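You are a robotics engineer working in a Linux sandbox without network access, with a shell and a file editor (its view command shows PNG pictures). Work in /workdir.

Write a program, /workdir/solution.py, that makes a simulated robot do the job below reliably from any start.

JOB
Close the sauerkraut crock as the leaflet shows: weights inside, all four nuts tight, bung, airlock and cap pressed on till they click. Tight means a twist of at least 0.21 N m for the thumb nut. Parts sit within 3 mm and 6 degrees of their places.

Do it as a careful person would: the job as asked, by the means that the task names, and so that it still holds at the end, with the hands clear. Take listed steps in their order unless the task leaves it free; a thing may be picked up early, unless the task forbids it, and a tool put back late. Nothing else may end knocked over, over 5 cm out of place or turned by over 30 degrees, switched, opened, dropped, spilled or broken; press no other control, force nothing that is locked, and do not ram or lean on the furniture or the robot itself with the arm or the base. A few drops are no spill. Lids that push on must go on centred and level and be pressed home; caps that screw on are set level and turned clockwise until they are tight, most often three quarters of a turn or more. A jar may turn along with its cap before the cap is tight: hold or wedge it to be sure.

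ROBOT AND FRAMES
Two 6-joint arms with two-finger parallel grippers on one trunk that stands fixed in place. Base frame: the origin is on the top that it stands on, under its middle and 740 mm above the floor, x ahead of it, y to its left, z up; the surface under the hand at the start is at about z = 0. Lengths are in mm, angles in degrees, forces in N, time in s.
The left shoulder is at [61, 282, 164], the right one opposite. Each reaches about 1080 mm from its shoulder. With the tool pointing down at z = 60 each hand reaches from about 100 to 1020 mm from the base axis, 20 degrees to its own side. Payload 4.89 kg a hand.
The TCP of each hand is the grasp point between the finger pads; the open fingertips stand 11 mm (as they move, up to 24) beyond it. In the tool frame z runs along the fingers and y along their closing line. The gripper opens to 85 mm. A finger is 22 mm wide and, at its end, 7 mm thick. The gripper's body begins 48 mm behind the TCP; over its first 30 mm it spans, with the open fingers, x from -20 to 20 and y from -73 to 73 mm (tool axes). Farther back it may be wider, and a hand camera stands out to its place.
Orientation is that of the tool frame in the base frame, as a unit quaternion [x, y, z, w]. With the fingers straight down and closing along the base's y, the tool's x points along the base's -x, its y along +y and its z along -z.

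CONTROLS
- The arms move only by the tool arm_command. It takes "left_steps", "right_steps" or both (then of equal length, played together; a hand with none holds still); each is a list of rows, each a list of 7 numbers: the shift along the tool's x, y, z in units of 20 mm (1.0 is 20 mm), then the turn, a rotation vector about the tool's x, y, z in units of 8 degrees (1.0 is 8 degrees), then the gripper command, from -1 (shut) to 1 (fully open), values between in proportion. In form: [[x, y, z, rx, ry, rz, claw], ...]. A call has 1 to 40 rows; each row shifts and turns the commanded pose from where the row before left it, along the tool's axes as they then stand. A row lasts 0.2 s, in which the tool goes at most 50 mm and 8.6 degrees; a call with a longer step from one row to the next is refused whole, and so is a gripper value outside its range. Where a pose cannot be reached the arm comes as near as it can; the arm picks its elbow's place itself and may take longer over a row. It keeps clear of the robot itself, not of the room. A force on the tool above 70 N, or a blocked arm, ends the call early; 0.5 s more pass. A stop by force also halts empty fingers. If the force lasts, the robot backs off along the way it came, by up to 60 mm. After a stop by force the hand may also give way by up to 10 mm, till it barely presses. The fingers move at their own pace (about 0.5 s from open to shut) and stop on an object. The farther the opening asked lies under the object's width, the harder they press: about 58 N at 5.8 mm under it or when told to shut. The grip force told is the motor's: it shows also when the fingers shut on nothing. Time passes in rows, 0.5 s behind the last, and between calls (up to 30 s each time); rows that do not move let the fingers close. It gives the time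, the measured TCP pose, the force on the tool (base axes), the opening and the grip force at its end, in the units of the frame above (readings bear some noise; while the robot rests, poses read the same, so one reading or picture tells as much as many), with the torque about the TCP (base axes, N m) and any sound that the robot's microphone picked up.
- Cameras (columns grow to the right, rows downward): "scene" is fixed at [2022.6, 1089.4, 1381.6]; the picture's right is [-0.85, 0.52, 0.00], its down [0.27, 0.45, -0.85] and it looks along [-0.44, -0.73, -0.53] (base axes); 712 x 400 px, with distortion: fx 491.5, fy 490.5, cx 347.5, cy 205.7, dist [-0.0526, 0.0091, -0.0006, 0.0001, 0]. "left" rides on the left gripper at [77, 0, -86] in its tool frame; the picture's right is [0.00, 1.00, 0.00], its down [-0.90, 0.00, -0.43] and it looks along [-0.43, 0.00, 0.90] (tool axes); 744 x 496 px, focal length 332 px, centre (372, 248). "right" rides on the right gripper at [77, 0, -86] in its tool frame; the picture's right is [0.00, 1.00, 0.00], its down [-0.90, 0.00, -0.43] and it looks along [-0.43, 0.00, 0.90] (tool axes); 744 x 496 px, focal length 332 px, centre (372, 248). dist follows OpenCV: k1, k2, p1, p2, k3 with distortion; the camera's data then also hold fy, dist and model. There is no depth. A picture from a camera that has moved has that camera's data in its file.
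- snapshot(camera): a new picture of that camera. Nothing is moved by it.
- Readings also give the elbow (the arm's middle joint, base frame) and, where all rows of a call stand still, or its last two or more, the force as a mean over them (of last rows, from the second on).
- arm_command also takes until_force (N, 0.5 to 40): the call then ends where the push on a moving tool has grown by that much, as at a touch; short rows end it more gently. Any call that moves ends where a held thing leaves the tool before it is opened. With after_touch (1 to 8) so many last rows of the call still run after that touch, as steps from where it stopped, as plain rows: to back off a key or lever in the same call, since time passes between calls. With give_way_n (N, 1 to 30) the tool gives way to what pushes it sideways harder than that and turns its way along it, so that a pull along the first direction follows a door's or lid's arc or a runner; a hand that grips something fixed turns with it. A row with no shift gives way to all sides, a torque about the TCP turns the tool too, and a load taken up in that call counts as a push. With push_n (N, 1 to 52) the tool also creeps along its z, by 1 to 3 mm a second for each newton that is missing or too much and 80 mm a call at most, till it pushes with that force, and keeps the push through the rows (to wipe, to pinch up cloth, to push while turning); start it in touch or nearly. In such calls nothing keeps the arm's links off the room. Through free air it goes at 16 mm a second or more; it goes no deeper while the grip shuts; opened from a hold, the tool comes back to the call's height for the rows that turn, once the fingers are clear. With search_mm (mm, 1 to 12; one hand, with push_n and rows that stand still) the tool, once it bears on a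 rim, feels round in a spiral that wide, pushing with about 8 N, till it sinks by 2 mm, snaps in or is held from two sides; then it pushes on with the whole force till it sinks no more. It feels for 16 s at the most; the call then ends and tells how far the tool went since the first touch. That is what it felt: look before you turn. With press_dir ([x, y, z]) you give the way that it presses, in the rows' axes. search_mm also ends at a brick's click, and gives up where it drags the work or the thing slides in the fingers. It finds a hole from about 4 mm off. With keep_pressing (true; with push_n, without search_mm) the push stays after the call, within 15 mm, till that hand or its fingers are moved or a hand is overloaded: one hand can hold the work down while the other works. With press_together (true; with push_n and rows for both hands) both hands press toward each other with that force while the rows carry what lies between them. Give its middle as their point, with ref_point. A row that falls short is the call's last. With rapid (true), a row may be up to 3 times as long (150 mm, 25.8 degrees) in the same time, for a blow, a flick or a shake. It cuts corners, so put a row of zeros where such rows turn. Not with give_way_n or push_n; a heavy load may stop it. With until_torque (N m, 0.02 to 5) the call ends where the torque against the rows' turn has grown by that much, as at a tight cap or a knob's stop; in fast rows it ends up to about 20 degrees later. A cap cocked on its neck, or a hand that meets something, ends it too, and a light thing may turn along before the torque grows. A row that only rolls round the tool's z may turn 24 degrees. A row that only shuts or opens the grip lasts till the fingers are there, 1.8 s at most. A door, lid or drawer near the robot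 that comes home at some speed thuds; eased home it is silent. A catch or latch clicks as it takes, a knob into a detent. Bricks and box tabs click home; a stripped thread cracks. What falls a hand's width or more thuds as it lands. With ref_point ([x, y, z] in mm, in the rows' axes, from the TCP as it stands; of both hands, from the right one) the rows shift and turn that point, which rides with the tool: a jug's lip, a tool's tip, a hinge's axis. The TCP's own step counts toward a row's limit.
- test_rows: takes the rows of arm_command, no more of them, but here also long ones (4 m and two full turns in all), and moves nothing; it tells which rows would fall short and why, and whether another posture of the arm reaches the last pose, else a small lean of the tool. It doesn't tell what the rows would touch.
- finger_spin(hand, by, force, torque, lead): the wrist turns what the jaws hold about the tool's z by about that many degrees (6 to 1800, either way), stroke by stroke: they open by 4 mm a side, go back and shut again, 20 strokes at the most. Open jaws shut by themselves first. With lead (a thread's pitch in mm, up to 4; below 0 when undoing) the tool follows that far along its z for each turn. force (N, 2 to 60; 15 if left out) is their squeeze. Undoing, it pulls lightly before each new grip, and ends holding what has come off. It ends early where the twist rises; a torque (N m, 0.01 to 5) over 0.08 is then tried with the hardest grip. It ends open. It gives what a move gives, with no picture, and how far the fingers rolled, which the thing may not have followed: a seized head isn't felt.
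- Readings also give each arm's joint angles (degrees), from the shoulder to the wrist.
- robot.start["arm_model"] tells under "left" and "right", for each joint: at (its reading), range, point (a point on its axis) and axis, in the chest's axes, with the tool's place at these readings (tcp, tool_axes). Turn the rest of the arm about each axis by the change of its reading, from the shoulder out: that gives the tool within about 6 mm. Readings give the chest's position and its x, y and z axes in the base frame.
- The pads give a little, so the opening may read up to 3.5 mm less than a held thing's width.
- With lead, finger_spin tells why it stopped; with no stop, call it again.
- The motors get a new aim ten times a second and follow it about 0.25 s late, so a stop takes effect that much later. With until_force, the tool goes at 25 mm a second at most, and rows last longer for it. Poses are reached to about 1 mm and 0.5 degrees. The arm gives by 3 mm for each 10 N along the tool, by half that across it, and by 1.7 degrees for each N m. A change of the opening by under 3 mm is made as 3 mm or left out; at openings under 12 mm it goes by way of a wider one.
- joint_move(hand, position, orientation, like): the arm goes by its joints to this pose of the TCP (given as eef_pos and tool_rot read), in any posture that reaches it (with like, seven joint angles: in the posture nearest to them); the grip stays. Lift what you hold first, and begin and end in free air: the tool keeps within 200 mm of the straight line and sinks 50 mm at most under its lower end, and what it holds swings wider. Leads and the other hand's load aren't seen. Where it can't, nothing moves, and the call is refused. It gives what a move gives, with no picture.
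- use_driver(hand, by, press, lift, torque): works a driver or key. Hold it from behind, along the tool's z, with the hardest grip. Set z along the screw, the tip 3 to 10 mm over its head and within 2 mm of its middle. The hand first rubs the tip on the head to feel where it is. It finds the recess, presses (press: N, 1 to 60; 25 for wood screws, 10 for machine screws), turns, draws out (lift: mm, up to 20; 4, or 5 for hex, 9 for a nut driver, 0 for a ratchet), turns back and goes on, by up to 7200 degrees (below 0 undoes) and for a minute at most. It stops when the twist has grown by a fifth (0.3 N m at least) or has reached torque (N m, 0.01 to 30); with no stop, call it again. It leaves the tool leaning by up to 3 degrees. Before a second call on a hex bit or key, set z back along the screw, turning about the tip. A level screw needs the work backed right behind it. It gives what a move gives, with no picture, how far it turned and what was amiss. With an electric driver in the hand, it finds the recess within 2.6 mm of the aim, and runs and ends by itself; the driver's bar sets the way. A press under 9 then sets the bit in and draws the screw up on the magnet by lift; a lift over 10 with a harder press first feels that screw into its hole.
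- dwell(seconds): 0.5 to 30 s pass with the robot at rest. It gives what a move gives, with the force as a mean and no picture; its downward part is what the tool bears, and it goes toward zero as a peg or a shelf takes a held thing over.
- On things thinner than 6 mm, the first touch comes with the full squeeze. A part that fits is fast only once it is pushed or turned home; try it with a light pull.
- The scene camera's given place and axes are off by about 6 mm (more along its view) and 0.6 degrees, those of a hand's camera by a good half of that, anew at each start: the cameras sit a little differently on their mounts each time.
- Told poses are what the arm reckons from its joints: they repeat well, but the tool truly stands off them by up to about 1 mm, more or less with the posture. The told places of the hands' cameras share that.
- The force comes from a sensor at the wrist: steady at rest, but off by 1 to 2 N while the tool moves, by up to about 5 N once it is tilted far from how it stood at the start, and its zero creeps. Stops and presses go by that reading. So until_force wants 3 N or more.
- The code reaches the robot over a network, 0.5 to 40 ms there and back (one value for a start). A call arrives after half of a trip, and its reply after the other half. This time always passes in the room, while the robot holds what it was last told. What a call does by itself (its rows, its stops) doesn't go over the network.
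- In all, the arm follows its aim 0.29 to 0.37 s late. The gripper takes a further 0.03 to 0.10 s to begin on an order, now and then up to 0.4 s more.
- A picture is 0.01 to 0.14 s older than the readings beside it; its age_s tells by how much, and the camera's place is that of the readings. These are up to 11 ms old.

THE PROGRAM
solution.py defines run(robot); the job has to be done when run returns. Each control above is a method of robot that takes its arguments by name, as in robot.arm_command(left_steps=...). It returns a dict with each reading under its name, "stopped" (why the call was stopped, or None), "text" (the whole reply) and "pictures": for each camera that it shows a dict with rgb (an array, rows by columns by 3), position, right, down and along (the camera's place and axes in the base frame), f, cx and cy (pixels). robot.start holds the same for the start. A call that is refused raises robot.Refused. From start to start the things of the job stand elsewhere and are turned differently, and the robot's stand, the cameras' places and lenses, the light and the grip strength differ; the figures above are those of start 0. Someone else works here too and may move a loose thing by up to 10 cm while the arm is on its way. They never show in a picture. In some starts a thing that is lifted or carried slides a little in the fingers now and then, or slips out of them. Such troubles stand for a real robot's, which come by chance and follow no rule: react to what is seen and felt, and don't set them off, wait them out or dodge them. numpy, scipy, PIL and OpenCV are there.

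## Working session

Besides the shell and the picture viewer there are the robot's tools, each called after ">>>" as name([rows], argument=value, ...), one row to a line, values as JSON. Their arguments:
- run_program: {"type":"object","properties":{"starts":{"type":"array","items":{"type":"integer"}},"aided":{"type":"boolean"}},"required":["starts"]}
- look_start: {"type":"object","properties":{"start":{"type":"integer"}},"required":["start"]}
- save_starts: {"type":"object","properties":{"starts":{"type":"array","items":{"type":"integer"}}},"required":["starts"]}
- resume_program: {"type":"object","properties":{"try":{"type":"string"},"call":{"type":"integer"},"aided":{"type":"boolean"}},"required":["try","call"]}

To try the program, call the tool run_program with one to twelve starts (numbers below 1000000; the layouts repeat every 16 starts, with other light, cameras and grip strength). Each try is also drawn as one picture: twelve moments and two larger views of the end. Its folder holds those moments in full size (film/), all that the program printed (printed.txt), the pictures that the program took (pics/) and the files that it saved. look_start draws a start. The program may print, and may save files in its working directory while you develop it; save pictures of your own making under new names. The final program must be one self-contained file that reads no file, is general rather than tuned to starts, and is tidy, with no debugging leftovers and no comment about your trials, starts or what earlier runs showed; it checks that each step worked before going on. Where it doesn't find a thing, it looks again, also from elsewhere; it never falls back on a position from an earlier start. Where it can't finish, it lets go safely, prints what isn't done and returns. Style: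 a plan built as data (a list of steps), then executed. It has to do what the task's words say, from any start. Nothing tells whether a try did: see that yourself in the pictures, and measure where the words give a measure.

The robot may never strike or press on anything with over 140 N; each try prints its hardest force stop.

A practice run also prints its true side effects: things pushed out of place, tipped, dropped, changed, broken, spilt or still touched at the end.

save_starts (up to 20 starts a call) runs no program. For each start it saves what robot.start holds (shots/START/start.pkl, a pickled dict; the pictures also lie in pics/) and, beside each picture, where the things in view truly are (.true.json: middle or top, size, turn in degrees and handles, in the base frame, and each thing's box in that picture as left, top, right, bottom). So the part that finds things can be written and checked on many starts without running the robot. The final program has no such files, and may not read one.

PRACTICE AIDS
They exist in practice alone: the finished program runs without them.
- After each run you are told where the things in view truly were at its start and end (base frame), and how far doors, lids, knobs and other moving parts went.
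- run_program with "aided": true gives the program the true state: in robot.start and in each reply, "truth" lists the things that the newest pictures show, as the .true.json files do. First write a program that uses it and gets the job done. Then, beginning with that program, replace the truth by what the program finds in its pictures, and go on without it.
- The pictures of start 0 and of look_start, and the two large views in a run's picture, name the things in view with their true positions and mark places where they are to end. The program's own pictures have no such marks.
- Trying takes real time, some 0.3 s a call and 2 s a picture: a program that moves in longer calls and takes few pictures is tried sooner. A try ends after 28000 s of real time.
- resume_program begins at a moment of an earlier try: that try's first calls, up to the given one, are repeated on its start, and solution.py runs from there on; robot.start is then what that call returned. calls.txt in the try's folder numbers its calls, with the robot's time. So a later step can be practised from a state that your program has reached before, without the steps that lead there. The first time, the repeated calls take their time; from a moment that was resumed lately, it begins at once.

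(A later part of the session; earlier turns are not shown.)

```bash
cd /workdir; cat src/10_geometry.py src/20_shapes.py src/30_parts.py
```

```text
import contextlib
import functools
import itertools
import operator
import re
from dataclasses import dataclass

import cv2
import numpy as np
from scipy import fft, ndimage
from scipy.spatial import cKDTree, distance
from scipy.spatial.transform import Rotation

# ---------------------------------------------------------------- geometry

X, Y, Z = np.eye(3)
first_of, score_of = operator.itemgetter(0), operator.attrgetter("score")


def unit(v):
    return v / np.maximum(np.linalg.norm(v, axis=-1, keepdims=True), 1e-12)


def turn(axis, degrees=1.0):
    """Rotation matrix of the rotation vector axis * degrees."""
    return Rotation.from_rotvec(np.radians(degrees) * np.asarray(axis, float)).as_matrix()


def rotvec(matrix):
    return np.degrees(Rotation.from_matrix(matrix).as_rotvec())


def angle(a, b):
    return float(np.degrees(np.arctan2(np.linalg.norm(np.cross(a, b)), np.dot(a, b))))


def swing(a, b):
    """The smallest rotation that takes direction a to direction b."""
    axis = np.cross(a, b)
    if np.linalg.norm(axis) < 1e-9:
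        axis = np.cross(a, X if abs(a[0]) < 0.9 else Y)
    return turn(unit(axis), angle(a, b))


def wrap(degrees, period=360.0):
    return (degrees + period / 2) % period - period / 2


def heading(degrees):
    return turn(Z, degrees)[:, 0]


class Pose:
    """A rigid frame: position p in mm and axes R (as columns)."""

    def __init__(self, p=(0, 0, 0), R=np.eye(3)):
        self.p, self.R = np.array(p, float), np.array(R, float)

    def __matmul__(self, other):
        return Pose(self.p + self.R @ other.p, self.R @ other.R)

    def __call__(self, points):
        return np.asarray(points, float) @ self.R.T + self.p

    def inv(self):
        return Pose(-self.R.T @ self.p, self.R.T)

    def shifted(self, by):
        return Pose(self.p + by, self.R)

    def nudged(self, twist):
        """Shifted by twist[:3] (mm) and turned about its own origin by twist[3:] (degrees)."""
        return Pose(self.p + twist[:3], turn(twist[3:]) @ self.R)

    def twist_to(self, other):
        return np.r_[other.p - self.p, rotvec(other.R @ self.R.T)]

    @property
    def axis(self):
        return self.R[:, 2]

    @property
    def yaw(self):
        return float(np.degrees(np.arctan2(self.R[1, 0], self.R[0, 0])))

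    @property
    def tilt(self):
        return angle(self.axis, Z)


def alike(a, b, within):
    """Whether two poses differ by less than so many mm and degrees."""
    return np.abs(a.twist_to(b)).max() < within


def upright(x, y, z, yaw=0.0):
    return Pose((x, y, z), turn(Z, yaw))


# ---------------------------------------------------------------- shapes

def circle(radius, at=(0, 0), lobes=0, depth=0.0):
    a = np.linspace(0, 2 * np.pi, int(np.clip(5 * radius, 24, 144)), endpoint=False)
    r = radius - depth * (1 - np.cos(lobes * a)) / 2
    return np.c_[r * np.cos(a), r * np.sin(a)] + at[:2]


def polygon(corners, step=1.5):
    corners = np.asarray(corners, float)
    sides = []
    for a, b in zip(corners, np.roll(corners, -1, 0)):
        n = max(1, round(np.linalg.norm(b - a) / step))
        sides.append(a + (np.arange(n)[:, None] + 0.5) / n * (b - a))
    return np.vstack(sides)


def box(x0, x1, y0, y1, yaw=0.0, step=1.5):
    return polygon([(x0, y0), (x1, y0), (x1, y1), (x0, y1)], step) @ turn(Z, yaw)[:2, :2].T


def half_disc(radius, gap):
    a = np.linspace(np.arcsin(gap / radius), np.pi - np.arcsin(gap / radius), 100)
    return polygon(np.c_[radius * np.cos(a), radius * np.sin(a)])


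def stack(outline, heights):
    return np.vstack([np.c_[outline, np.full(len(outline), z)] for z in heights])


class Shape:
    """A solid made of upright prisms (outline, foot, top), less holes bored from above."""

    CELL = 0.5

    def __init__(self, prisms, holes=()):
        reach = max(np.abs(outline).max() for outline, _, _ in prisms) + 2
        self.half = int(reach / self.CELL)
        self.foot = np.full((2 * self.half + 1,) * 2, np.inf, np.float32)
        self.top = -self.foot
        for outline, z0, z1 in prisms:
            cells = self._cells(outline)
            self.foot[cells] = np.minimum(self.foot[cells], z0)
            self.top[cells] = np.maximum(self.top[cells], z1)
        for outline, z0, _ in holes:
            self.top[self._cells(outline)] = z0
        self.core = cv2.dilate(self.foot, np.ones((3, 3))) + 0.2, cv2.erode(self.top, np.ones((3, 3))) - 0.2
        self.walls = [self._wall(*p) for p in prisms] + [self._wall(o[::-1], a, b) for o, a, b in holes]
        self.rims = np.concatenate([self._rim(wall, end) for wall in self.walls for end in (0, 1)], axis=1)
        self.pieces = [stack(outline, heights) for outline, *heights in prisms]
        self.bounds = np.array([np.vstack(self.pieces).min(0), np.vstack(self.pieces).max(0)])
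        tops = np.concatenate([self._rim(wall, 1) for wall in self.walls], axis=1)
        self.crown = tops[:, ~self.hides(tops[0], 1e4 * Z)]
        cells = 6 * np.argwhere((self.top > self.foot)[::6, ::6])
        self.skin = np.vstack([np.c_[(cells - self.half) * self.CELL, self.top[tuple(cells.T)]]]
                              + [stack(o, np.linspace(z0, z1, 2 + int((z1 - z0) / 3))) for o, z0, z1 in (*prisms, *holes)])
        self.middle = self.skin.mean(0)

    def _cells(self, outline):
        mask = np.zeros(self.foot.shape, np.uint8)
        cv2.fillPoly(mask, [np.int32((outline[:, ::-1] / self.CELL + self.half) * 16)], 1, shift=4)
        return mask > 0

    @staticmethod
    def _wall(outline, z0, z1):
        along = unit(np.roll(outline, -1, 0) - np.roll(outline, 1, 0))
        flat = np.zeros(len(outline))
        return np.c_[outline, flat], np.c_[along, flat], np.c_[along[:, 1], -along[:, 0], flat], z0, z1

    def _rim(self, wall, end):
        points, along, out, *heights = wall
        points = points + heights[end] * Z
        within = points + (0.2 - 0.4 * end) * Z
        free = self.inside(within - 0.8 * out) & ~self.inside(within + 0.8 * out)
        return np.array([points[free], along[free]])

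    def inside(self, points, well=False):
        foot, top = self.core if well else (self.foot, self.top)
        cell = np.clip(np.rint(points[..., :2] / self.CELL) + self.half, 0, 2 * self.half).astype(int)
        cell, z = (cell[..., 0], cell[..., 1]), points[..., 2]
        return (z > foot[cell]) & (z < top[cell])

    def hides(self, points, eye):
        """Whether the solid stands between each point and the eye, both in its own frame."""
        ray = unit(eye - points) + 1e-9
        cuts = (self.bounds[:, None] - points) / ray
        near = np.maximum(cuts.min(0).max(1), 1.0)
        far = np.minimum(cuts.max(0).min(1), np.linalg.norm(eye - points, axis=1))
        hit = near < far
        steps = near[hit, None] + (far - near)[hit, None] * np.linspace(0, 1, 40) ** 1.5
        hit[hit] = self.inside(points[hit, None] + steps[..., None] * ray[hit, None], well=True).any(1)
        return hit

    def contour(self, eye):
        """Points and directions of the edges that show from the eye, in the solid's own frame."""
        points, along = [self.rims[0]], [self.rims[1]]
        for outline, _, out, z0, z1 in self.walls:
            facing = ((eye - outline) * out).sum(1) > 0
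            ends = np.flatnonzero(facing != np.roll(facing, 1))
            heights = np.arange(z0 + 1, z1 - 0.5, 1.2)[:, None, None]
            side, outward = outline[ends] + heights * Z, 0.8 * out[ends]
            points.append(side[~self.inside(side + outward) & self.inside(side - outward)])
            along.append(np.tile(Z, (len(points[-1]), 1)))
        points, along = np.vstack(points), np.vstack(along)
        shown = ~self.hides(points, eye) & (np.abs((unit(eye - points) * along).sum(1)) < 0.97)
        return points[shown], along[shown]


class Squashed:
    """The edges of a soft shape that is pressed to a share of its width along one direction."""

    def __init__(self, shape, across, share):
        self.shape, self.scale = shape, np.eye(3) - (1 - share) * np.outer(across, across)

    def contour(self, eye):
        points, along = self.shape.contour(np.linalg.solve(self.scale, eye))
        return points @ self.scale, unit(along @ self.scale)


class Lines:
    """Straight edges that always show, given by their ends."""

    def __init__(self, ends, step):
        ends = np.array(ends, float)
        counts = [2 + int(np.linalg.norm(b - a) / step) for a, b in ends]
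        self.points = np.vstack([np.linspace(a, b, n) for (a, b), n in zip(ends, counts)])
        self.along = np.repeat(unit(ends[:, 1] - ends[:, 0]), counts, axis=0)

    def contour(self, eye):
        return self.points, self.along


class Board(Lines):
    """A sloping sheet, given by the (x, z) of its foot and of its top."""

    def __init__(self, foot, top, half_width):
        corners = [(x, side * half_width, z) for (x, z), side in zip((foot, foot, top, top), (-1, 1, 1, -1))]
        super().__init__(list(zip(corners, np.roll(corners, -1, 0))), 4.0)
        self.crown = np.array([self.points, unit(self.along * [1, 1, 0])])
        self.crown[0, :, 2] = np.where(self.points[:, 2] > (foot[1] + top[1]) / 2, top[1], foot[1])
        self.skin = np.linspace(np.linspace(*corners[:2], 70), np.linspace(*corners[:1:-1], 70), 50).reshape(-1, 3)
        self.pieces, self.middle = [np.array(corners, float)], self.points.mean(0)

    def hides(self, points, eye):
        return np.zeros(len(points), bool)


# ---------------------------------------------------------------- the things on the table

TABLE = np.array([(250.0, -640.0), (760.0, 680.0)])
BACK_OF_TABLE = np.array([(90.0, -400.0), (400.0, 400.0)])
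TRAY_FLOOR, SLATS = 4.0, 8.0
SURE, CLEAR = 0.3, 0.42
LABEL_HEIGHTS = (48, 66)
STUD_YAWS = (45, 225, 135, 315)
STUDS = [84.0 * heading(yaw) for yaw in STUD_YAWS]


@dataclass(frozen=True)
class Grip:
    """Where the pads take a part: they close across width, and reach down to one of the lows, best first.

    On a soft part they close no further than squeeze.
    """
    width: float
    lows: tuple
    leans: tuple = (0, 15, 30, 45, 60, 90, 120, 135, 150)
    offset: float = 0.0
    spins: int = 12
    squeeze: float = 0.0

    @property
    def opening(self):
        return self.width + 10


@dataclass(frozen=True)
class Kind:
    """A kind of thing. It looks the same after a turn by period; rests are the tilts at which it can lie."""
    shape: object
    count: int = 1
    period: float = 0.0
    colour: str = ""
    translucent: bool = False
    rests: tuple = (0,)
    grip: Grip = None

    @property
    def sure(self):
        """The score from which a close view bears a pose out; solid parts with a colour show best."""
        return CLEAR if self.colour and not self.translucent else SURE


KINDS = {
    "crock": Kind(Shape([(circle(65.5), 0, 120.5), (circle(72), 120.5, 130.3), (circle(58), 130.3, 134.3)]
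                        + [(box(60, 91.3, -7.7, 7.7, yaw), 101, 111.5) for yaw in STUD_YAWS]
                        + [(circle(3, at), 111.5, 160) for at in STUDS], [(circle(56), 88, 134.3)]), period=90),
    "leaflet": Kind(Board((96, 5), (-56, 266), 210), period=360),
    "tray": Kind(Shape([(box(-164.5, 164.5, -159.5, 159.5, step=4), 0, 12)],
                       [(box(-160, 160, -155, 155, step=4), TRAY_FLOOR, 12)]), count=2, period=180),
    "stand": Kind(Shape([(circle(11), 0, 22)], [(circle(6), 0, 22)])),
    "weight": Kind(Shape([(half_disc(52.8, 2.2), 0, 17), (box(-19.7, 19.7, 16.3, 29.7), 17, 35)]),
                   count=2, period=360, grip=Grip(14, (21,), (0, 15), offset=23, spins=1)),
    "gasket": Kind(Shape([(circle(71), 0, 7)], [(circle(60.7), 0, 7)]), grip=Grip(11, (1.5, 4.8), (0, 15), offset=66, spins=24)),
    "lid": Kind(Shape([(circle(73.2), 0, 12), (circle(20.8), 12, 30)] + [(circle(12, at), 0, 12) for at in STUDS]
                      + [(box(70, 80, -10.5, 10.5, yaw), 0, 12) for yaw in STUD_YAWS],
                      [(circle(12.1), 0, 30)] + [(circle(4, at), 0, 12) for at in STUDS]),
                period=90, grip=Grip(42, (15,), (0, 15, 30))),
    "cap": Kind(Shape([(circle(20.4), 0, 11.5)]), colour="red", rests=(0, 90), grip=Grip(41, (2.5,))),
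    "float": Kind(Shape([(circle(10.9), 0, 31.4)]), colour="blue", rests=(0, 90), grip=Grip(22, (23,))),
    "nut": Kind(Shape([(circle(8.1), 0, 8.4), (circle(14.7, lobes=6, depth=2.8), 8.4, 20)]), count=4, period=60,
                colour="dark", rests=(0, 43, 90, 180), grip=Grip(30, (8,))),
    "cup": Kind(Shape([(circle(4.8), 0, 23.5), (circle(13.5), 23.5, 26), (circle(16.8), 26, 49), (circle(16.8), 50.4, 76)],
                      [(circle(14.7), 27, 76)]),
                colour="pale", translucent=True, rests=(90, 0), grip=Grip(34, (42, 30, 18))),
    "bung": Kind(Shape([(circle(11), 0, 13), (circle(16), 13, 23)], [(circle(5.2), 0, 23)]),
                 colour="pale", rests=(0, 68, 180), grip=Grip(32, (14,), squeeze=25)),
}


@dataclass(eq=False)
class Thing:
    """A thing where it was last seen, with how well the pictures bore that out."""
    kind: str
    pose: Pose
    score: float = 1.0

    @property
    def shape(self):
        return KINDS[self.kind].shape

    @property
    def body(self):
        return self.shape, self.pose

    @property
    def middle(self):
        return self.pose(self.shape.middle)


def gap(a, b):
    """The distance between the middles of two things, seen from above."""
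    return np.linalg.norm((a.middle - b.middle)[:2])


def floor_under(point, things):
    """The height of the table or tray under a point."""
    trays = [thing for thing in things if thing.kind == "tray"]
    return TRAY_FLOOR * any(tray.shape.inside(tray.pose.inv()(np.r_[point[:2], 1.0])) for tray in trays)


def lying(shape, tilt, azimuth, at, floor):
    """The pose of a shape that rests on the floor with its middle over a point."""
    R = turn(Z, azimuth) @ turn(Y, tilt)
    lowest = (np.vstack(shape.pieces) @ R[2]).min()
    return Pose(np.r_[at[:2] - (R @ shape.middle)[:2], floor - lowest], R)


# ---------------------------------------------------------------- the gripper

FULL_OPENING, PAD_HALF = 85.0, 11.0
PAD_EDGES = Lines([[(x0, side * y0, z0), (x1, side * y1, z1)] for side in (1, -1) for x0, y0, z0, x1, y1, z1 in (
    (11, 43.74, -24, 11, 43.74, 4), (11, 48.94, -24, 11, 48.94, 4), (11, 44.5, 6.8, 11, 48, 6.8),
    (11, 44.5, -27, 11, 48, -27), (-10.4, 42.2, -24, -10.4, 42.2, 4), (-5, 42.2, 9.7, 5, 42.2, 9.7))], 0.6)
SIDEWAYS = Pose(R=np.array([Y, Z, X]).T)


def finger_reach(width):
    """How far the fingertips stand beyond the TCP at this opening."""
    return np.sqrt(57.0 ** 2 - (width / 2 - 5.5) ** 2) - 32.6


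@functools.cache
def gripper_shape(width):
    """What of the gripper can hide things from its camera; its frame in the tool's is SIDEWAYS."""
    half, tip = width / 2, finger_reach(width)
    prisms = [(polygon([(-42, -110), (42, -110), (42, -80), (20, -46), (-20, -46), (-42, -80)]), -21, 21)]
    link = [(half - 2, tip - 36), (half + 28, tip - 36), (76, -76), (4, -76)]
    for side in (1, -1):
        prisms += [(box(half - 0.5, half + 8.5, tip - 38, tip + 1) * [side, 1], -12, 12),
                   (box(half + 7, half + 16, tip - 40, tip - 6) * [side, 1], -8, 8),
                   (polygon(link) * [side, 1], -20, 20)]
    return Shape(prisms)


@functools.cache
def gripper_balls(width):
    """Balls (x, y, z, radius) in the tool frame that cover the gripper, from its fingertips back."""
    half, tip = width / 2, finger_reach(width)
    balls = [(x, side * (half + y), tip - 2, 2) for x in (-9, 0, 9) for y in (2, 5.5) for side in (1, -1)]
    for side in (1, -1):
        balls += [(x, side * (half + 4), tip - z, 4.5) for x in (-7, 0, 7) for z in (8, 15, 22, 30)]
        balls += [(0, side * (half + 9), tip - z, 8) for z in (14, 22, 30)]
        for x in (-7, 7):
            balls += list(np.linspace((x, side * (half + 10), tip - 43, 13), (x, side * 12, -78, 13), 4))
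            balls += list(np.linspace((x, side * (half + 22), tip - 49, 11), (x, side * 62, -74, 11), 5))
        balls += [(0, side * 22, -86, 23)]
    balls += [(0, 0, -68, 25), (0, 0, -118, 47), (0, 0, -140, 46), (0, 0, -165, 46), (0, 0, -190, 46)]
    balls += [(-43, 0, -93, 24), (-43, 0, -112, 24), (81, 0, -99, 29), (55, 0, -113, 17)]
    return np.array(balls, float)


def load_balls(part, hold):
    """Points of a held part in the tool's frame, as balls without a radius."""
    points = hold.inv()(part.shape.skin[::len(part.shape.skin) // 90])
    return np.c_[points, np.zeros(len(points))]


def placed(balls, pose):
    return np.c_[pose(balls[:, :3]), balls[:, 3]]
```

```bash
cd /workdir; cat src/40_fit.py src/45_find.py
```

```text
# ---------------------------------------------------------------- pictures and edge fitting

def background(image):
    """What an image with values from 0 to 1 looks like without its small things."""
    return cv2.resize(cv2.medianBlur(np.uint8(250 * image[::4, ::4]), 45) / np.float32(250), image.shape[::-1])


class View:
    """One picture of a hand camera. mount is the correction of that camera's told place."""

    def __init__(self, picture, mount, tool, width):
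        self.rgb = np.ascontiguousarray(picture["rgb"])
        self.tone = cv2.GaussianBlur(np.sqrt(self.rgb / np.float32(255)), (0, 0), 0.7)
        axes = np.array([picture["right"], picture["down"], picture["along"]]).T
        self.told = Pose(picture["position"], Rotation.from_matrix(axes).as_matrix())
        self.f, self.centre = picture["f"], np.array([picture["cx"], picture["cy"]]) - 0.5
        self.mount, self.tool, self.width, self.load = mount, tool, width, []

    @property
    def camera(self):
        return self.told @ self.mount

    @property
    def hand(self):
        """The bodies of the gripper and of its load."""
        return [(gripper_shape(round(self.width)), self.tool @ SIDEWAYS), *self.load]

    def project(self, points):
        local = self.camera.inv()(points)
        return self.f * local[..., :2] / np.maximum(local[..., 2:], 1.0) + self.centre

    def cast(self, pixel, height):
        """Where the ray through a pixel meets the level plane at this height."""
        camera = self.camera
        ray = camera.R @ np.r_[(np.asarray(pixel) - self.centre) / self.f, 1.0]
        return camera.p + ray * (height - camera.p[2]) / ray[2]

    def shows(self, points, blockers=()):
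        size = np.array(self.rgb.shape[1::-1])
        pixels = self.project(points)
        shown = ((pixels > 3) & (pixels < size - 4)).all(1)
        for shape, pose in blockers:
            back = pose.inv()
            shown &= ~shape.hides(back(points), back(self.camera.p))
        return shown

    def cover(self, bodies):
        """The pixels that these bodies cover."""
        mask = np.zeros(self.rgb.shape[:2], np.uint8)
        for shape, pose in bodies:
            for piece in shape.pieces:
                cv2.fillConvexPoly(mask, cv2.convexHull(np.int32(self.project(pose(piece)).clip(-2e4, 2e4))), 1)
        return mask

    def colours(self):
        """For each colour of the small parts, how much each pixel looks like it."""
        red, green, blue = np.moveaxis(self.tone, 2, 0)
        light = (red + green + blue) / 3 + 0.01
        warm, cold = (red - green) / light, (blue - green) / light
        grey = np.exp(-((warm - 0.015) / 0.09) ** 2 - ((cold + 0.005) / 0.09) ** 2)
        grey = np.clip(1 - (1 - grey) / (1.02 - background(grey)), 0, 1)
        light = light / (background(light) + 0.01)
        return {"red": np.clip((warm + cold - 0.15) / 0.2, 0, 1), "blue": np.clip((cold - warm - 0.1) / 0.2, 0, 1),
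                "dark": grey * np.clip((1.0 - light) / 0.12, 0, 1), "pale": grey * np.clip((light - 0.85) / 0.15, 0, 1)}

    def sample(self, image, pixels):
        pixels = np.float32(pixels)
        return cv2.remap(image, pixels[..., 0], pixels[..., 1], cv2.INTER_LINEAR, borderMode=cv2.BORDER_REPLICATE)

    def edges(self, shape, pose, reach, blockers=()):
        """Seeks the picture's edge across each contour point of the shape, up to reach pixels (more when near).

        Gives the points, the change of their miss per mm of shift, the miss in pixels and the edge's strength.
        """
        points, along = shape.contour(pose.inv()(self.camera.p))
        points, along = pose(points), along @ pose.R.T
        shown = self.shows(points, blockers)
        points, along = points[shown], along[shown]
        if not len(points):
            return points, points, np.zeros(0), np.zeros(0)
        reach = 2 + round((reach - 2) * max(1.0, self.f / np.linalg.norm(points.mean(0) - self.camera.p)))
        pixels = self.project(points)
        along = unit(self.project(points + 0.1 * along) - pixels)
        across = np.c_[-along[:, 1], along[:, 0]]
        offsets = np.arange(-reach - 1.5, reach + 1.6, 0.5)
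        line = pixels[:, None] + offsets[:, None] * across[:, None]
        profile = sum(self.sample(self.tone, line + k * along[:, None]) for k in (-1, 0, 1)) / 3
        step = np.linalg.norm(profile[:, 4:] - profile[:, :-4], axis=2)
        before, here, after, offsets = step[:, :-2], step[:, 1:-1], step[:, 2:], offsets[3:-3]
        peaks = here * ((here >= before) & (here > after))
        best = np.arange(len(points)), (np.sqrt(peaks) * np.exp(-(offsets / reach) ** 2)).argmax(1)
        bend = np.minimum(before[best] - 2 * here[best] + after[best], -1e-6)
        miss = offsets[best[1]] + np.clip(0.25 * (before[best] - after[best]) / bend, -0.25, 0.25)
        slope = np.stack([((self.project(points + 0.1 * e) - pixels) * across).sum(1) for e in (X, Y, Z)], 1) * 10
        return points, slope, miss, np.clip(peaks[best] / 0.12, 0, 1)


def twist_rows(points, slope, about):
    """The change of the misses per mm of shift and per degree of turn about a point."""
    return np.c_[slope, np.radians(np.cross(points - about, slope))]


def robust_step(rows, miss, strength, scale, spread, strayed):
    """Least-squares step that discounts stray edges and keeps within spread of the first guess."""
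    step = np.zeros(rows.shape[1])
    for _ in range(4):
        weight = strength / (1 + ((miss - rows @ step) / scale) ** 2) ** 2
        normal = rows.T @ (rows * weight[:, None]) + np.diag(1 / spread ** 2)
        step = np.linalg.solve(normal, rows.T @ (miss * weight) - strayed / spread ** 2)
    return step


def fit(shape, guess, views, spread, reaches, blockers=(), frame=Pose()):
    """Moves a shape onto the edges in the views; gives its pose and the share of its contour that they bear out.

    spread tells how far it may shift and turn along the frame's axes.
    """
    spread, start = np.maximum(spread, 1e-3) / 3, frame.inv() @ guess
    local = start
    for reach in reaches:
        pose = frame @ local
        found = [view.edges(shape, pose, reach, [*view.hand, *blockers]) for view in views]
        points, slope, miss, strength = (np.concatenate(column) for column in zip(*found))
        if len(points) < 12:
            return pose, 0.0
        rows = twist_rows(frame.inv()(points), slope @ frame.R, local.p)
        step = robust_step(rows, miss, strength, max(reach / 2, 0.8), spread, start.twist_to(local))
        local = local.nudged(step)
    return frame @ local, float(np.mean(strength * np.exp(-(miss - rows @ step) ** 2 / 1.5)))


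def plainest(plain, free):
    """Of two fits, the one with fewer freedoms, unless the other is clearly better."""
    return free if free[1] > plain[1] + 0.2 else plain


def calibrate(views, crock):
    """Finds how a camera truly sits, from its own open fingers and the crock seen from several sides."""
    mount = views[0].mount
    spread = np.array([8, 8, 12, 0.6, 0.6, 0.6, 10, 10, 1e-3, 1e-3, 1e-3, 10])
    for reach in (5, 4, 3, 3, 2, 2, 2):
        rows, misses, strengths = [], [], []
        for view in views:
            view.mount = mount
            for shape, pose, blockers in ((PAD_EDGES, view.tool, []), (KINDS["crock"].shape, crock, view.hand)):
                points, slope, miss, strength = view.edges(shape, pose, reach, blockers)
                by_camera = -twist_rows(view.told.inv()(points), slope @ view.told.R, mount.p)
                rows.append(np.c_[by_camera, twist_rows(points, slope, crock.p) * (pose is crock)])
                misses.append(miss)
                strengths.append(strength)
        step = robust_step(np.vstack(rows), np.concatenate(misses), np.concatenate(strengths),
                           max(reach / 2, 0.8), spread, np.r_[Pose().twist_to(mount), np.zeros(6)])
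        mount, crock = mount.nudged(step[:6]), crock.nudged(step[6:])
    return mount, crock


def mount_from_fingers(view):
    """A first correction of a camera's place, from its open fingers alone."""
    view.mount, best = Pose(), (-1.0, None)
    for shift in itertools.product((-4, 0, 4), (-4, 0, 4), (-7, 0, 7)):
        view.mount = Pose(shift)
        for reach in (10, 7, 5, 3, 2, 2):
            _, slope, miss, strength = view.edges(PAD_EDGES, view.tool, reach)
            rows = -slope @ view.told.R
            step = robust_step(rows, miss, strength, max(reach / 2, 1.0), np.full(3, 10.0), view.mount.p)
            view.mount = view.mount.shifted(step)
        best = max(best, (np.sum(strength * np.exp(-miss ** 2 / 3)), view.mount), key=lambda pair: pair[0])
    view.mount = best[1]
    return view.mount


# ---------------------------------------------------------------- finding things

FLAT = np.array([10, 10, 0, 0, 0, 10.0])
LOOSE = np.array([10, 10, 4, 12, 12, 30.0])
REACHES = (8, 6, 4, 3, 2, 2)


class Overhead:
    """Views laid onto level planes and merged, as if an area were seen from straight above."""

    CELL = 2.0

    def __init__(self, views, area, blockers):
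        self.views, self.corner = views, area[0]
        self.grid = area[0] + self.CELL * np.moveaxis(np.indices(np.int32((area[1] - area[0]) / self.CELL)), 0, 2)
        self.masks = [np.float32(1 - cv2.dilate(view.cover([*view.hand, *blockers]), np.ones((5, 5)))) for view in views]

    def merge(self, height, measure):
        """The mean over the views of measure(view, lay), where lay puts an image onto the plane at this height."""
        total, weights = 0.0, 2e-7
        for view, mask in zip(self.views, self.masks):
            camera = view.camera
            x, y, z = np.r_[self.corner, height] - camera.p
            lens = np.array([[view.f, 0, view.centre[0]], [0, view.f, view.centre[1]], [0, 0, 1]])
            warp = lens @ camera.R.T @ np.array([[0, self.CELL, x], [self.CELL, 0, y], [0, 0, z]])
            lay = functools.partial(cv2.warpPerspective, M=warp, dsize=self.grid.shape[1::-1],
                                    flags=cv2.INTER_LINEAR | cv2.WARP_INVERSE_MAP)
            away = self.grid - camera.p[:2]
            ahead = away @ camera.axis[:2] + z * camera.axis[2] > 0
            weight = cv2.erode(lay(mask), np.ones((3, 3))) * ahead / ((away ** 2).sum(2) + z * z)
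            total, weights = total + weight * measure(view, lay), weights + weight
        return total / weights

    def edges(self, height):
        """The edges on a plane, as complex numbers with their strength and twice their direction."""
        def measure(view, lay):
            tone = lay(view.tone)
            field = ((cv2.Sobel(tone, -1, 0, 1) + 1j * cv2.Sobel(tone, -1, 1, 0)) ** 2).sum(2)
            return field / (np.abs(field) + 0.06)
        return self.merge(height, measure)

    def peaks(self, response, count, share, apart=14):
        """The cells of the count highest peaks, and of those that come close to them."""
        cells = np.argwhere((response == ndimage.maximum_filter(response, int(apart / self.CELL) * 2 + 1)) & (response > 0.1))
        cells = sorted(map(tuple, cells), key=lambda cell: -response[cell])[:count + 4]
        return [cell for cell in cells if response[cell] > share * response[cells[:count][-1]]]

    def by_outline(self, kind, floor):
        """Upright poses at which the edges match the kind's outline from above."""
        points, along = kind.shape.crown
        levels = 4 * np.round(points[:, 2] / 4)
        size = [fft.next_fast_len(n + int(np.abs(points[:, :2]).max() / self.CELL)) for n in self.grid.shape[:2]]
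        spectra = {level: fft.fft2(np.complex64(self.edges(floor + points[levels == level, 2].mean())), size)
                   for level in set(levels) if np.mean(levels == level) > 0.08}
        yaws = np.arange(0, kind.period or 1, np.degrees(5 / np.linalg.norm(points[:, :2], axis=1).max()))
        responses = []
        for yaw in yaws:
            R, total = turn(Z, yaw)[:2], 0
            cells, normals = np.int32(np.rint(points @ R.T / self.CELL)) % size, (along @ R.T @ [1j, -1]) ** 2
            for level, spectrum in spectra.items():
                stamp = np.zeros(size, np.complex64)
                np.add.at(stamp, tuple(cells[levels == level].T), normals[levels == level])
                total = total + spectrum * fft.fft2(stamp).conj()
            responses.append(cv2.GaussianBlur(fft.ifft2(total).real[:self.grid.shape[0], :self.grid.shape[1]], (0, 0), 0.7))
        responses = np.array(responses) / len(points)
        return [upright(*self.grid[cell], floor, yaws[responses[(..., *cell)].argmax()])
                for cell in self.peaks(responses.max(0), kind.count, 0.75)]

    def by_colour(self, kind, height):
        """Points at which a blot of the kind's colour stands out."""
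        blots = self.merge(height, lambda view, lay: lay(view.colours[kind.colour]))
        radius = np.ptp(kind.shape.bounds, axis=0).max() / 2 / self.CELL
        response = ndimage.gaussian_filter(blots, 0.5 * radius) - ndimage.gaussian_filter(blots, 2 * radius)
        return [self.grid[cell] for cell in self.peaks(response, kind.count, 0.25)]


def best_views(views, point, blockers, count=4):
    """The nearest views that show a point."""
    showing = [view for view in views if view.shows(point[None], [*view.hand, *blockers])[0]]
    return sorted(showing, key=lambda view: np.linalg.norm(view.camera.p - point))[:count]


def colour_share(kind, pose, views, blockers):
    """How much of what shows of a part at this pose has the part's colour."""
    points = pose(kind.shape.middle + 0.8 * (kind.shape.skin[::12] - kind.shape.middle))
    shares = [view.sample(view.colours[kind.colour], view.project(points)[None])[0][view.shows(points, [*view.hand, *blockers])]
              for view in views]
    return float(np.sum(np.concatenate(shares)) / max(sum(map(len, shares)), len(points) / 2))


def refit(name, guess, views, spread, blockers, reaches=REACHES, frame=Pose()):
    """The thing as the views show it near a guess; its score counts both edges and colour."""
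    kind = KINDS[name]
    pose, score = fit(kind.shape, guess, views, spread, reaches, blockers, frame)
    if kind.colour and score:
        score *= min(1.0, colour_share(kind, pose, views, blockers) / 0.4)
    return Thing(name, pose, score)


def settle(name, guesses, views, blockers, spread=FLAT):
    """The best of several resting poses, fitted; it leaves its resting tilt and height only where that shows clearly."""
    rough = sorted((refit(name, guess, views, spread, blockers, (7, 5, 3)) for guess in guesses), key=score_of)
    flat = max((refit(name, thing.pose, views, spread, blockers) for thing in rough[-3:]), key=score_of)
    free = refit(name, flat.pose, views, LOOSE, blockers) if KINDS[name].grip else flat
    return free if free.score > flat.score + 0.1 and not alike(free.pose, flat.pose, 4) else flat


def square(middle, half):
    return middle[:2] + [[-half], [half]]


def solids(things):
    """The bodies of those things that can hide others."""
    return [thing.body for thing in things if thing.kind not in ("tray", "gasket")]


def find(name, views, known, area=TABLE, floor=None, upon=()):
    """The things of a kind that the views show in an area, beside the known things or upon those others."""
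    kind, blockers = KINDS[name], solids([*known, *upon])
    overhead = Overhead(views, area, solids(known))
    level = floor if floor is not None else TRAY_FLOOR * (name not in ("crock", "leaflet", "tray"))

    def ground(point):
        return floor_under(point, known) if floor is None and level else level

    found = [[guess.shifted((ground(guess.p) - level + lift) * Z) for lift in ((0, SLATS) if name == "gasket" else (0,))]
             for guess in overhead.by_outline(kind, level)]
    if kind.colour:
        heights = {tilt: lying(kind.shape, tilt, 0, Z, level)(kind.shape.middle)[2] for tilt in kind.rests}
        for _, tilts in itertools.groupby(kind.rests, lambda tilt: round((heights[tilt] - heights[0]) / 25)):
            tilts = list(tilts)
            found += [[lying(kind.shape, tilt, azimuth, spot, ground(spot)) for tilt in tilts
                       for azimuth in (range(0, 360, 30) if tilt % 180 else range(0, kind.period or 1, 20))]
                      for spot in overhead.by_colour(kind, heights[tilts[0]])]
    found = [(guesses, best_views(views, guesses[0](kind.shape.middle), blockers * bool(kind.colour))) for guesses in found]
    return [settle(name, guesses, near, blockers) for guesses, near in found if near]


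def label_side(crock, views):
    """The crock's pose, turned so that its label is on its -y side; the letters show as upright edges."""
    def lettering(pose):
        wall = pose([[66 * heading(yaw) + z * Z for yaw in range(-115, -64)] for z in range(*LABEL_HEIGHTS, 2)])
        view = max(views, key=lambda view: unit(view.camera.p - pose.p) @ pose.R @ -Y)
        return np.median(np.abs(np.diff(view.sample(view.tone, view.project(wall)).mean(2), axis=1)).mean(1))
    return max((crock @ upright(0, 0, 0, yaw) for yaw in range(0, 360, 90)), key=lettering)


def choose(candidates, known):
    """The likeliest candidates that are neither too many of their kind nor in another thing's place."""
    def merit(thing):
        away = min((gap(thing, home) for home in known if home.kind in ("tray", "crock")), default=0.0)
        return thing.score - max(0.0, away - 200) / 1000

    chosen = list(known)
    for thing in sorted(candidates, key=merit, reverse=True):
        rivals = [other for other in chosen if other.kind == thing.kind or KINDS[other.kind].colour and KINDS[thing.kind].colour]
        if (thing.score > SURE and sum(other.kind == thing.kind for other in rivals) < KINDS[thing.kind].count
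                and all(gap(thing, other) > 20 for other in rivals)):
            chosen.append(thing)
    return chosen[len(known):]
```

```bash
cd /workdir; cat src/50_arm.py src/60_room.py
```

```text
# ---------------------------------------------------------------- the arms

DOWN = np.diag([-1.0, 1.0, -1.0])
JOINTS = [0, 1, 3, 4, 5, 6]
ROW_SHIFT, ROW_TURN = 40.0, 8.0
SINKING = np.array([0, 0, 10, 0, 0, 0.0])
IN_HAND = np.array([8, 1, 8, 2, 12, 3.0])


class Setback(Exception):
    """Something did not go as planned; the step may be tried again."""


def pointing(point, yaw=0.0, pitch=0.0):
    """A pose of the tool with its fingers down, pitched toward its camera."""
    return Pose(point, turn(Z, yaw) @ turn(Y, pitch) @ DOWN)


def line(start, goal, shift=ROW_SHIFT):
    """The poses after each row of a straight move."""
    twist = start.twist_to(goal)
    count = 1 + int(max(np.linalg.norm(twist[:3]) / shift, np.linalg.norm(twist[3:]) / ROW_TURN))
    return [start.nudged(twist * (i + 1) / count) for i in range(count)]


def sweep(start, goal, extra, bow):
    """The poses of a move that changes lean and roll evenly. It rolls extra degrees more, and bows ahead by bow mm."""
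    leans = [swing(-Z, pose.axis) for pose in (start, goal)]
    rolls = [Pose(R=lean.T @ pose.R @ DOWN).yaw for lean, pose in zip(leans, (start, goal))]
    roll = wrap(rolls[1] - rolls[0])
    roll -= np.copysign(extra, roll)
    first, last = rotvec(leans[0]), rotvec(leans[1])
    count = 1 + int(max((np.linalg.norm(goal.p - start.p) + np.pi * abs(bow)) / ROW_SHIFT,
                        (abs(roll) + np.linalg.norm(last - first)) / ROW_TURN))
    return [Pose(start.p + t * (goal.p - start.p) + bow * np.sin(np.pi * t) * X,
                 turn(first + t * (last - first)) @ turn(Z, rolls[0] + t * roll) @ DOWN)
            for t in np.arange(1, count + 1) / count]


class Chain:
    """Kinematics and bulk of one arm, from the model that the robot tells."""

    UPPER_ARM = 11

    def __init__(self, model, chest):
        self.at = np.array(model["at"])[JOINTS]
        self.limits = np.array(model["range"])[JOINTS]
        self.points = chest(np.array(model["point"])[JOINTS])
        self.axes = unit(np.array(model["axis"])[JOINTS]) @ chest.R.T
        self.cross = np.cross(self.axes[:, None], -np.eye(3))
        self.tool = chest @ Pose(model["tcp"], Rotation.from_matrix(np.array(model["tool_axes"]).T).as_matrix())
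        base, shoulder, elbow, wrist1, wrist2, flange = self.points
        inward, wrist3 = unit(shoulder - base), flange - 100 * self.tool.axis
        rods = [(1, shoulder, shoulder + 12 * inward, 60, 2), (1, shoulder, elbow + 131 * inward, 54, 9),
                (2, elbow, wrist1, 62, 11), (2, wrist1 - 15 * inward, wrist2, 60, 5),
                (3, wrist2 + 0.2 * (wrist2 - wrist3), wrist3, 58, 5),
                (4, wrist3 - 20 * self.tool.axis, wrist3 + 25 * self.tool.axis, 56, 3)]
        self.wrist = Pose(wrist3, self.tool.R)
        self.rods = [(link, np.linspace(a, b, count)) for link, a, b, _, count in rods]
        self.radii = np.concatenate([np.full(count, radius) for *_, radius, count in rods])

    def frames(self, q):
        a = np.radians(q - self.at)[:, None, None]
        turns = np.eye(3) + np.sin(a) * self.cross + (1 - np.cos(a)) * (self.cross @ self.cross)
        return list(itertools.accumulate((Pose(p - R @ p, R) for p, R in zip(self.points, turns)), Pose.__matmul__))

    def balls(self, q):
        """Balls (x, y, z, radius) that cover the links, beginning with the upper arm."""
        frames = self.frames(q)
        return np.c_[np.vstack([frames[link](points) for link, points in self.rods]), self.radii]

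    def solve(self, goal, q):
        """The joint angles nearest to q that put the tool at the goal, or None."""
        goal = goal @ self.tool.inv() @ self.wrist
        for _ in range(25):
            frames = self.frames(q)
            wrist = frames[-1] @ self.wrist
            miss = wrist.twist_to(goal)
            if np.abs(miss).max() < 0.3:
                return q
            axes = np.array([frame.R @ axis for frame, axis in zip(frames, self.axes)])
            levers = wrist.p - [frame(point) for frame, point in zip(frames, self.points)]
            rates = np.c_[np.radians(np.cross(axes, levers)), axes].T
            step = np.linalg.solve(rates.T @ rates + 1e-3 * np.eye(6), rates.T @ miss)
            q = q + step * min(1.0, 30 / np.abs(step).max())
        return None

    def allows(self, q, margin=0.0):
        """Whether the joints keep within their ranges, with neither elbow nor wrist stretched out."""
        return (q is not None and (q > self.limits[:, 0] + margin).all() and (q < self.limits[:, 1] - margin).all()
                and q[2] > 15 + margin and abs(q[4] - 90) < 75 - margin)

    def posture(self, goal):
        """The arm's usual, elbow-up posture for this pose, or None."""
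        plain = Pose(goal.p, swing(-Z, goal.axis) @ DOWN)
        q = self.solve(plain, np.array([10.0, 10.0, 110.0, 120.0, 90.0, 10.0]))
        if q is None:
            return None
        roll = rotvec(plain.R.T @ goal.R)[2] * np.sign(self.axes[5] @ self.tool.axis)
        q = np.r_[q[:5], wrap(q[5] + roll)]
        return q if self.allows(q, margin=10) else None


class Arm:
    """One arm with its gripper and camera. hold is the tool's pose in the frame of the part that it holds."""

    def __init__(self, robot, side):
        start = robot.start
        self.robot, self.side, self.sign = robot, side, 1 if side == "left" else -1
        self.chain = Chain(start["arm_model"][side], Pose(start["chest position"], np.array(start["chest axes"]).T))
        self.opening, self.mount, self.clicked = FULL_OPENING, Pose(), False
        self.held = self.hold = None
        self.take_in(start)
        self.camera = self.pose.inv() @ View(start["pictures"][side], self.mount, self.pose, self.width).told
        self.parked = self.bulk

    def take_in(self, reply, aim=None):
        """Notes the readings of a reply, and tells why its call was stopped."""
        stopped = reply["stopped"] or ""
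        self.measured = Pose(reply[self.side + "_eef_pos"], Rotation.from_quat(reply[self.side + "_tool_rot"]).as_matrix())
        on_aim = aim is not None and not stopped and alike(aim, self.measured, 1.5)
        self.pose = aim if on_aim else self.measured
        self.q = np.array(reply[self.side + "_joint angles"])[JOINTS]
        self.width, self.pinch = reply[self.side + "_width"], reply[self.side + "_gripper_force"]
        self.clicked |= "snap" in reply["text"]
        if self.held and ("left the tool" in stopped or not self.grips(self.held)):
            lost, self.held = self.held, None
            raise Setback(f"the {lost.kind} slipped out of the fingers")
        return stopped

    def grips(self, part):
        """Whether the fingers press on something about as wide as this part."""
        return self.pinch > 2 and self.width > 0.65 * KINDS[part.kind].grip.width

    def play(self, poses, **options):
        """Runs through the poses, one to a row, and tells why it was stopped."""
        claw = float(np.clip(2 * self.opening / FULL_OPENING - 1, -1, 1))
        for first in range(0, len(poses), 40):
            batch = poses[first:first + 40]
            steps = [a.inv() @ b for a, b in zip([self.pose] + batch, batch)]
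            rows = [[*(step.p / 20).tolist(), *(rotvec(step.R) / 8).tolist(), claw] for step in steps]
            stopped = self.take_in(self.robot.arm_command(**{self.side + "_steps": rows}, **options), batch[-1])
            if stopped:
                return stopped
        return ""

    def follow(self, poses):
        if self.play(poses) or np.linalg.norm(self.pose.p - poses[-1].p) > 8:
            raise Setback(f"the {self.side} arm was held up")

    def glide(self, goal, shift=20.0):
        self.follow(line(self.pose, goal, shift))

    def feel(self, goal, force, shift=5.0):
        """Goes slowly toward the goal, and tells whether it touched something on the way."""
        self.pose = self.measured
        return bool(self.play(line(self.pose, goal, shift), until_force=force))

    def push(self, force, **options):
        """Presses straight down with this force."""
        self.play([self.pose] * 8, push_n=force, press_dir=(-self.pose.R[2]).tolist(), **options)

    def grip(self, opening):
        self.opening = opening
        self.play([self.pose])

    def open_wide(self):
        if self.width < FULL_OPENING - 2:
            self.grip(FULL_OPENING)

    def spin(self, by, torque):
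        """Screws the nut between the fingers down. Tells how far they rolled, and whether the torque was met."""
        rolled = 0.0
        while by - rolled > 30:
            reply = self.robot.finger_spin(hand=self.side, by=min(by - rolled, 1800), lead=1.0, torque=torque)
            stopped = self.take_in(reply)
            stroke = float(re.search(r"fingers rolled:\s*(\S+)", reply["text"])[1])
            rolled += stroke
            if "torque asked" in stopped:
                return rolled, True
            if stopped or stroke < 1:
                raise Setback(f"the nut did not turn well ({stopped})")
        return rolled, False

    def look(self):
        view = View(self.robot.snapshot(camera=self.side)["pictures"][self.side], self.mount, None, self.width)
        self.pose = view.tool = view.told @ self.camera.inv()
        return view

    def see_hold(self, view, freedoms, reaches):
        """Corrects the hold by how a view shows the held part, and tells whether it bears that out."""
        kind = KINDS[self.held.kind]
        shape = Squashed(kind.shape, self.hold.R[:, 1], self.width / kind.grip.width) if kind.grip.squeeze else kind.shape
        guess = view.tool @ self.hold.inv()
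        pose, score = plainest(*(fit(shape, guess, [view], spread, reaches, frame=frame) for spread, frame in freedoms))
        note(f"  in hand {np.round(guess.twist_to(pose), 1)} ({score:.2f})")
        if score > SURE:
            self.hold = pose.inv() @ view.tool
        return score > kind.sure

    def gazing(self, point, azimuth, slant, distance):
        """The tool's pose at which the camera looks at a point from that side, slant degrees off the vertical."""
        R = pointing(point, azimuth + 180, angle(self.camera.axis, Z) - slant).R
        return Pose(point - R @ self.camera(distance * Z), R)

    @property
    def hand(self):
        """Balls in the tool's frame that cover the gripper and what it holds."""
        balls = gripper_balls(round(self.width))
        return np.vstack([balls, load_balls(self.held, self.hold)]) if self.held else balls

    @property
    def bulk(self):
        """Balls that cover the whole arm as it stands."""
        return np.vstack([self.chain.balls(self.q), placed(self.hand, self.pose)])


# ---------------------------------------------------------------- planning moves

HOVER = 70.0
STEEPEST = 62.0


def lean_cost(pose):
    lean = angle(pose.axis, -Z)
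    return lean / 15 + (lean / 30) ** 2 if lean < STEEPEST else np.inf


class Room:
    """What one arm has to keep clear of: the table, the things on it and the other, parked arm."""

    def __init__(self, arm, other, things, ceiling):
        self.arm, self.ceiling, self.costs = arm, ceiling, {}
        points = np.vstack([thing.pose(thing.shape.skin) for thing in things] + [np.zeros((1, 3))])
        self.tree = cKDTree(points, balanced_tree=False, compact_nodes=False)
        self.other = other.parked[other.parked[:, 3] > 12]

    def gaps(self, balls):
        """How far each ball is from touching anything."""
        centres = balls[:, :3]
        things = self.tree.query(centres, distance_upper_bound=balls[:, 3].max() + 25)[0]
        other = (distance.cdist(centres, self.other[:, :3]) - self.other[:, 3]).min(1) - 20
        return np.minimum.reduce([things, other, centres[:, 2]]) - balls[:, 3]

    def crowding(self, q):
        """How close a posture comes to things. The upper arm's model is rough, so it is only steered away."""
        upper, lower = np.split(self.gaps(self.arm.chain.balls(q)), [Chain.UPPER_ARM])
        return (max(0.0, 6 - upper.min()) / 4) ** 2 if lower.min() > 0 else np.inf

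    def posture_cost(self, pose):
        q = self.arm.chain.posture(pose)
        return np.inf if q is None else self.crowding(q) + (q[5] / 140) ** 4 + (30 / q[2]) ** 2

    def cost(self, pose, opening, way=Z, load=None):
        """How awkward it is to come to a pose along a way, and to leave again with a load; infinite if impossible."""
        key = np.round(np.r_[pose.p, 100 * pose.R.ravel(), 9 * way, opening]).tobytes()
        if key not in self.costs:
            self.costs[key] = self._cost(pose, gripper_balls(round(opening)), way, load)
        return self.costs[key]

    def _cost(self, pose, hand, way, load):
        if lean_cost(pose) == np.inf:
            return np.inf
        steps = [pose.shifted(share * HOVER * way) for share in (0, 0.17, 0.35, 0.65, 1)]
        steps += line(steps[-1], self.raised(steps[-1], 30))
        gaps = self.gaps(np.vstack([placed(hand, step) for step in steps])).reshape(len(steps), -1).min(0)
        if gaps.min() < 0 or load is not None and self.gaps(np.vstack([placed(load, step) for step in steps[2:]])).min() < 2:
            return np.inf
        return lean_cost(pose) + 0.15 * np.exp(-gaps / 3).sum() + max(map(self.posture_cost, (steps[0], steps[-1])))

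    def raised(self, pose, extra=0.0):
        """The pose, lifted as far as needed to take the hand and its load above the ceiling."""
        balls = placed(self.arm.hand, pose)
        return pose.shifted(max(0.0, self.ceiling + extra - (balls[:, 2] - balls[:, 3]).min()) * Z)

    def route(self, goal):
        """The poses of the freest way to a goal above the ceiling, if need be higher up or bowed."""
        best = np.inf, None
        for lift, bow, roll in itertools.product((0, 80, 160), (0, -90, -180, 90, 160), (0, 360)):
            first, last = self.raised(self.arm.pose, lift), self.raised(goal, lift)
            rise, across = line(self.arm.pose, first, 25), sweep(first, last, roll, bow) + line(last, goal)
            best = min(best, (self.route_cost(rise, across, best[0]), rise + across), key=first_of)
            if best[0] < 1:
                break
        if best[0] == np.inf:
            raise Setback(f"the {self.arm.side} arm has no free way")
        return best[1]

    def route_cost(self, rise, across, limit):
        """How close the arm comes to things on a way; infinite if it is blocked or no better than the limit."""
        chain, hand, q, cost = self.arm.chain, self.arm.hand, self.arm.q, 0.0
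        for pose in rise + across:
            q = chain.solve(pose, q)
            if not chain.allows(q, -2 if pose in rise else 0):
                return np.inf
            if pose in across:
                cost = max(cost, self.crowding(q))
                if cost > limit - 1 or self.gaps(placed(hand, pose)).min() < 5:
                    return np.inf
        return cost


@functools.cache
def holds(name):
    """The poses of the tool, in a part's frame, at which the pads take it, each with a cost."""
    grip, height, found = KINDS[name].grip, KINDS[name].shape.bounds[1, 2], []
    for low, lean in itertools.product(grip.lows, {sign * lean for lean in grip.leans for sign in (1, -1)}):
        R = pointing(Z, 0, lean).R
        corner = PAD_HALF * abs(R[0, 2])
        tip = (low + corner if abs(lean) <= 90 else min(low + corner, height - 2 - corner)) * Z + 6 * R[0, 2] * X
        pose = Pose(tip - finger_reach(grip.width) * R[:, 2], R)
        found += [(2 * grip.lows.index(low), upright(0, 0, 0, 15 * spin) @ upright(0, grip.offset, 0, flip) @ pose)
                  for spin in range(grip.spins) for flip in (0, 180)]
    return found


@dataclass(frozen=True)
class Grasp:
    """A way to take a part: the tool's pose on it, and the direction in which it comes and goes."""
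    arm: Arm
    part: Thing
    pose: Pose
    way: np.ndarray

    @property
    def hover(self):
        return self.pose.shifted(HOVER * self.way)


def best_seat(room, name, hold, seats):
    """The cost and the tool's pose of the handiest way to set a held part on one of the seats."""
    opening = KINDS[name].grip.opening
    return min(((room.cost(seat.shifted(3 * Z) @ hold, opening), seat @ hold) for seat in seats), key=first_of)


def best_grasp(room, part, seats, failed=(), near=None):
    """The cost and the handiest grasp from which the part can go on to a seat; with near, one close to that grasp."""
    picks = []
    for extra, hold in holds(part.kind):
        pose = part.pose @ hold
        if near is None or alike(near.pose, pose, 12):
            for way in (-pose.axis, Z):
                load = load_balls(part, hold) if angle(way, Z) > 10 else None
                cost = extra + room.cost(pose, KINDS[part.kind].grip.opening, way, load)
                if cost < np.inf:
                    cost += sum(1 + 3 * alike(old.pose, pose, 20) for old in failed if old.arm is room.arm)
                    picks.append((cost + angle(way, -pose.axis) / 30, hold, Grasp(room.arm, part, pose, way)))
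                    break
    best = np.inf, None
    for cost, hold, grasp in sorted(picks, key=first_of):
        if cost + min(lean_cost(seat @ hold) for seat in seats) < best[0]:
            best = min(best, (cost + best_seat(room, part.kind, hold, seats)[0], grasp), key=first_of)
    return best
```

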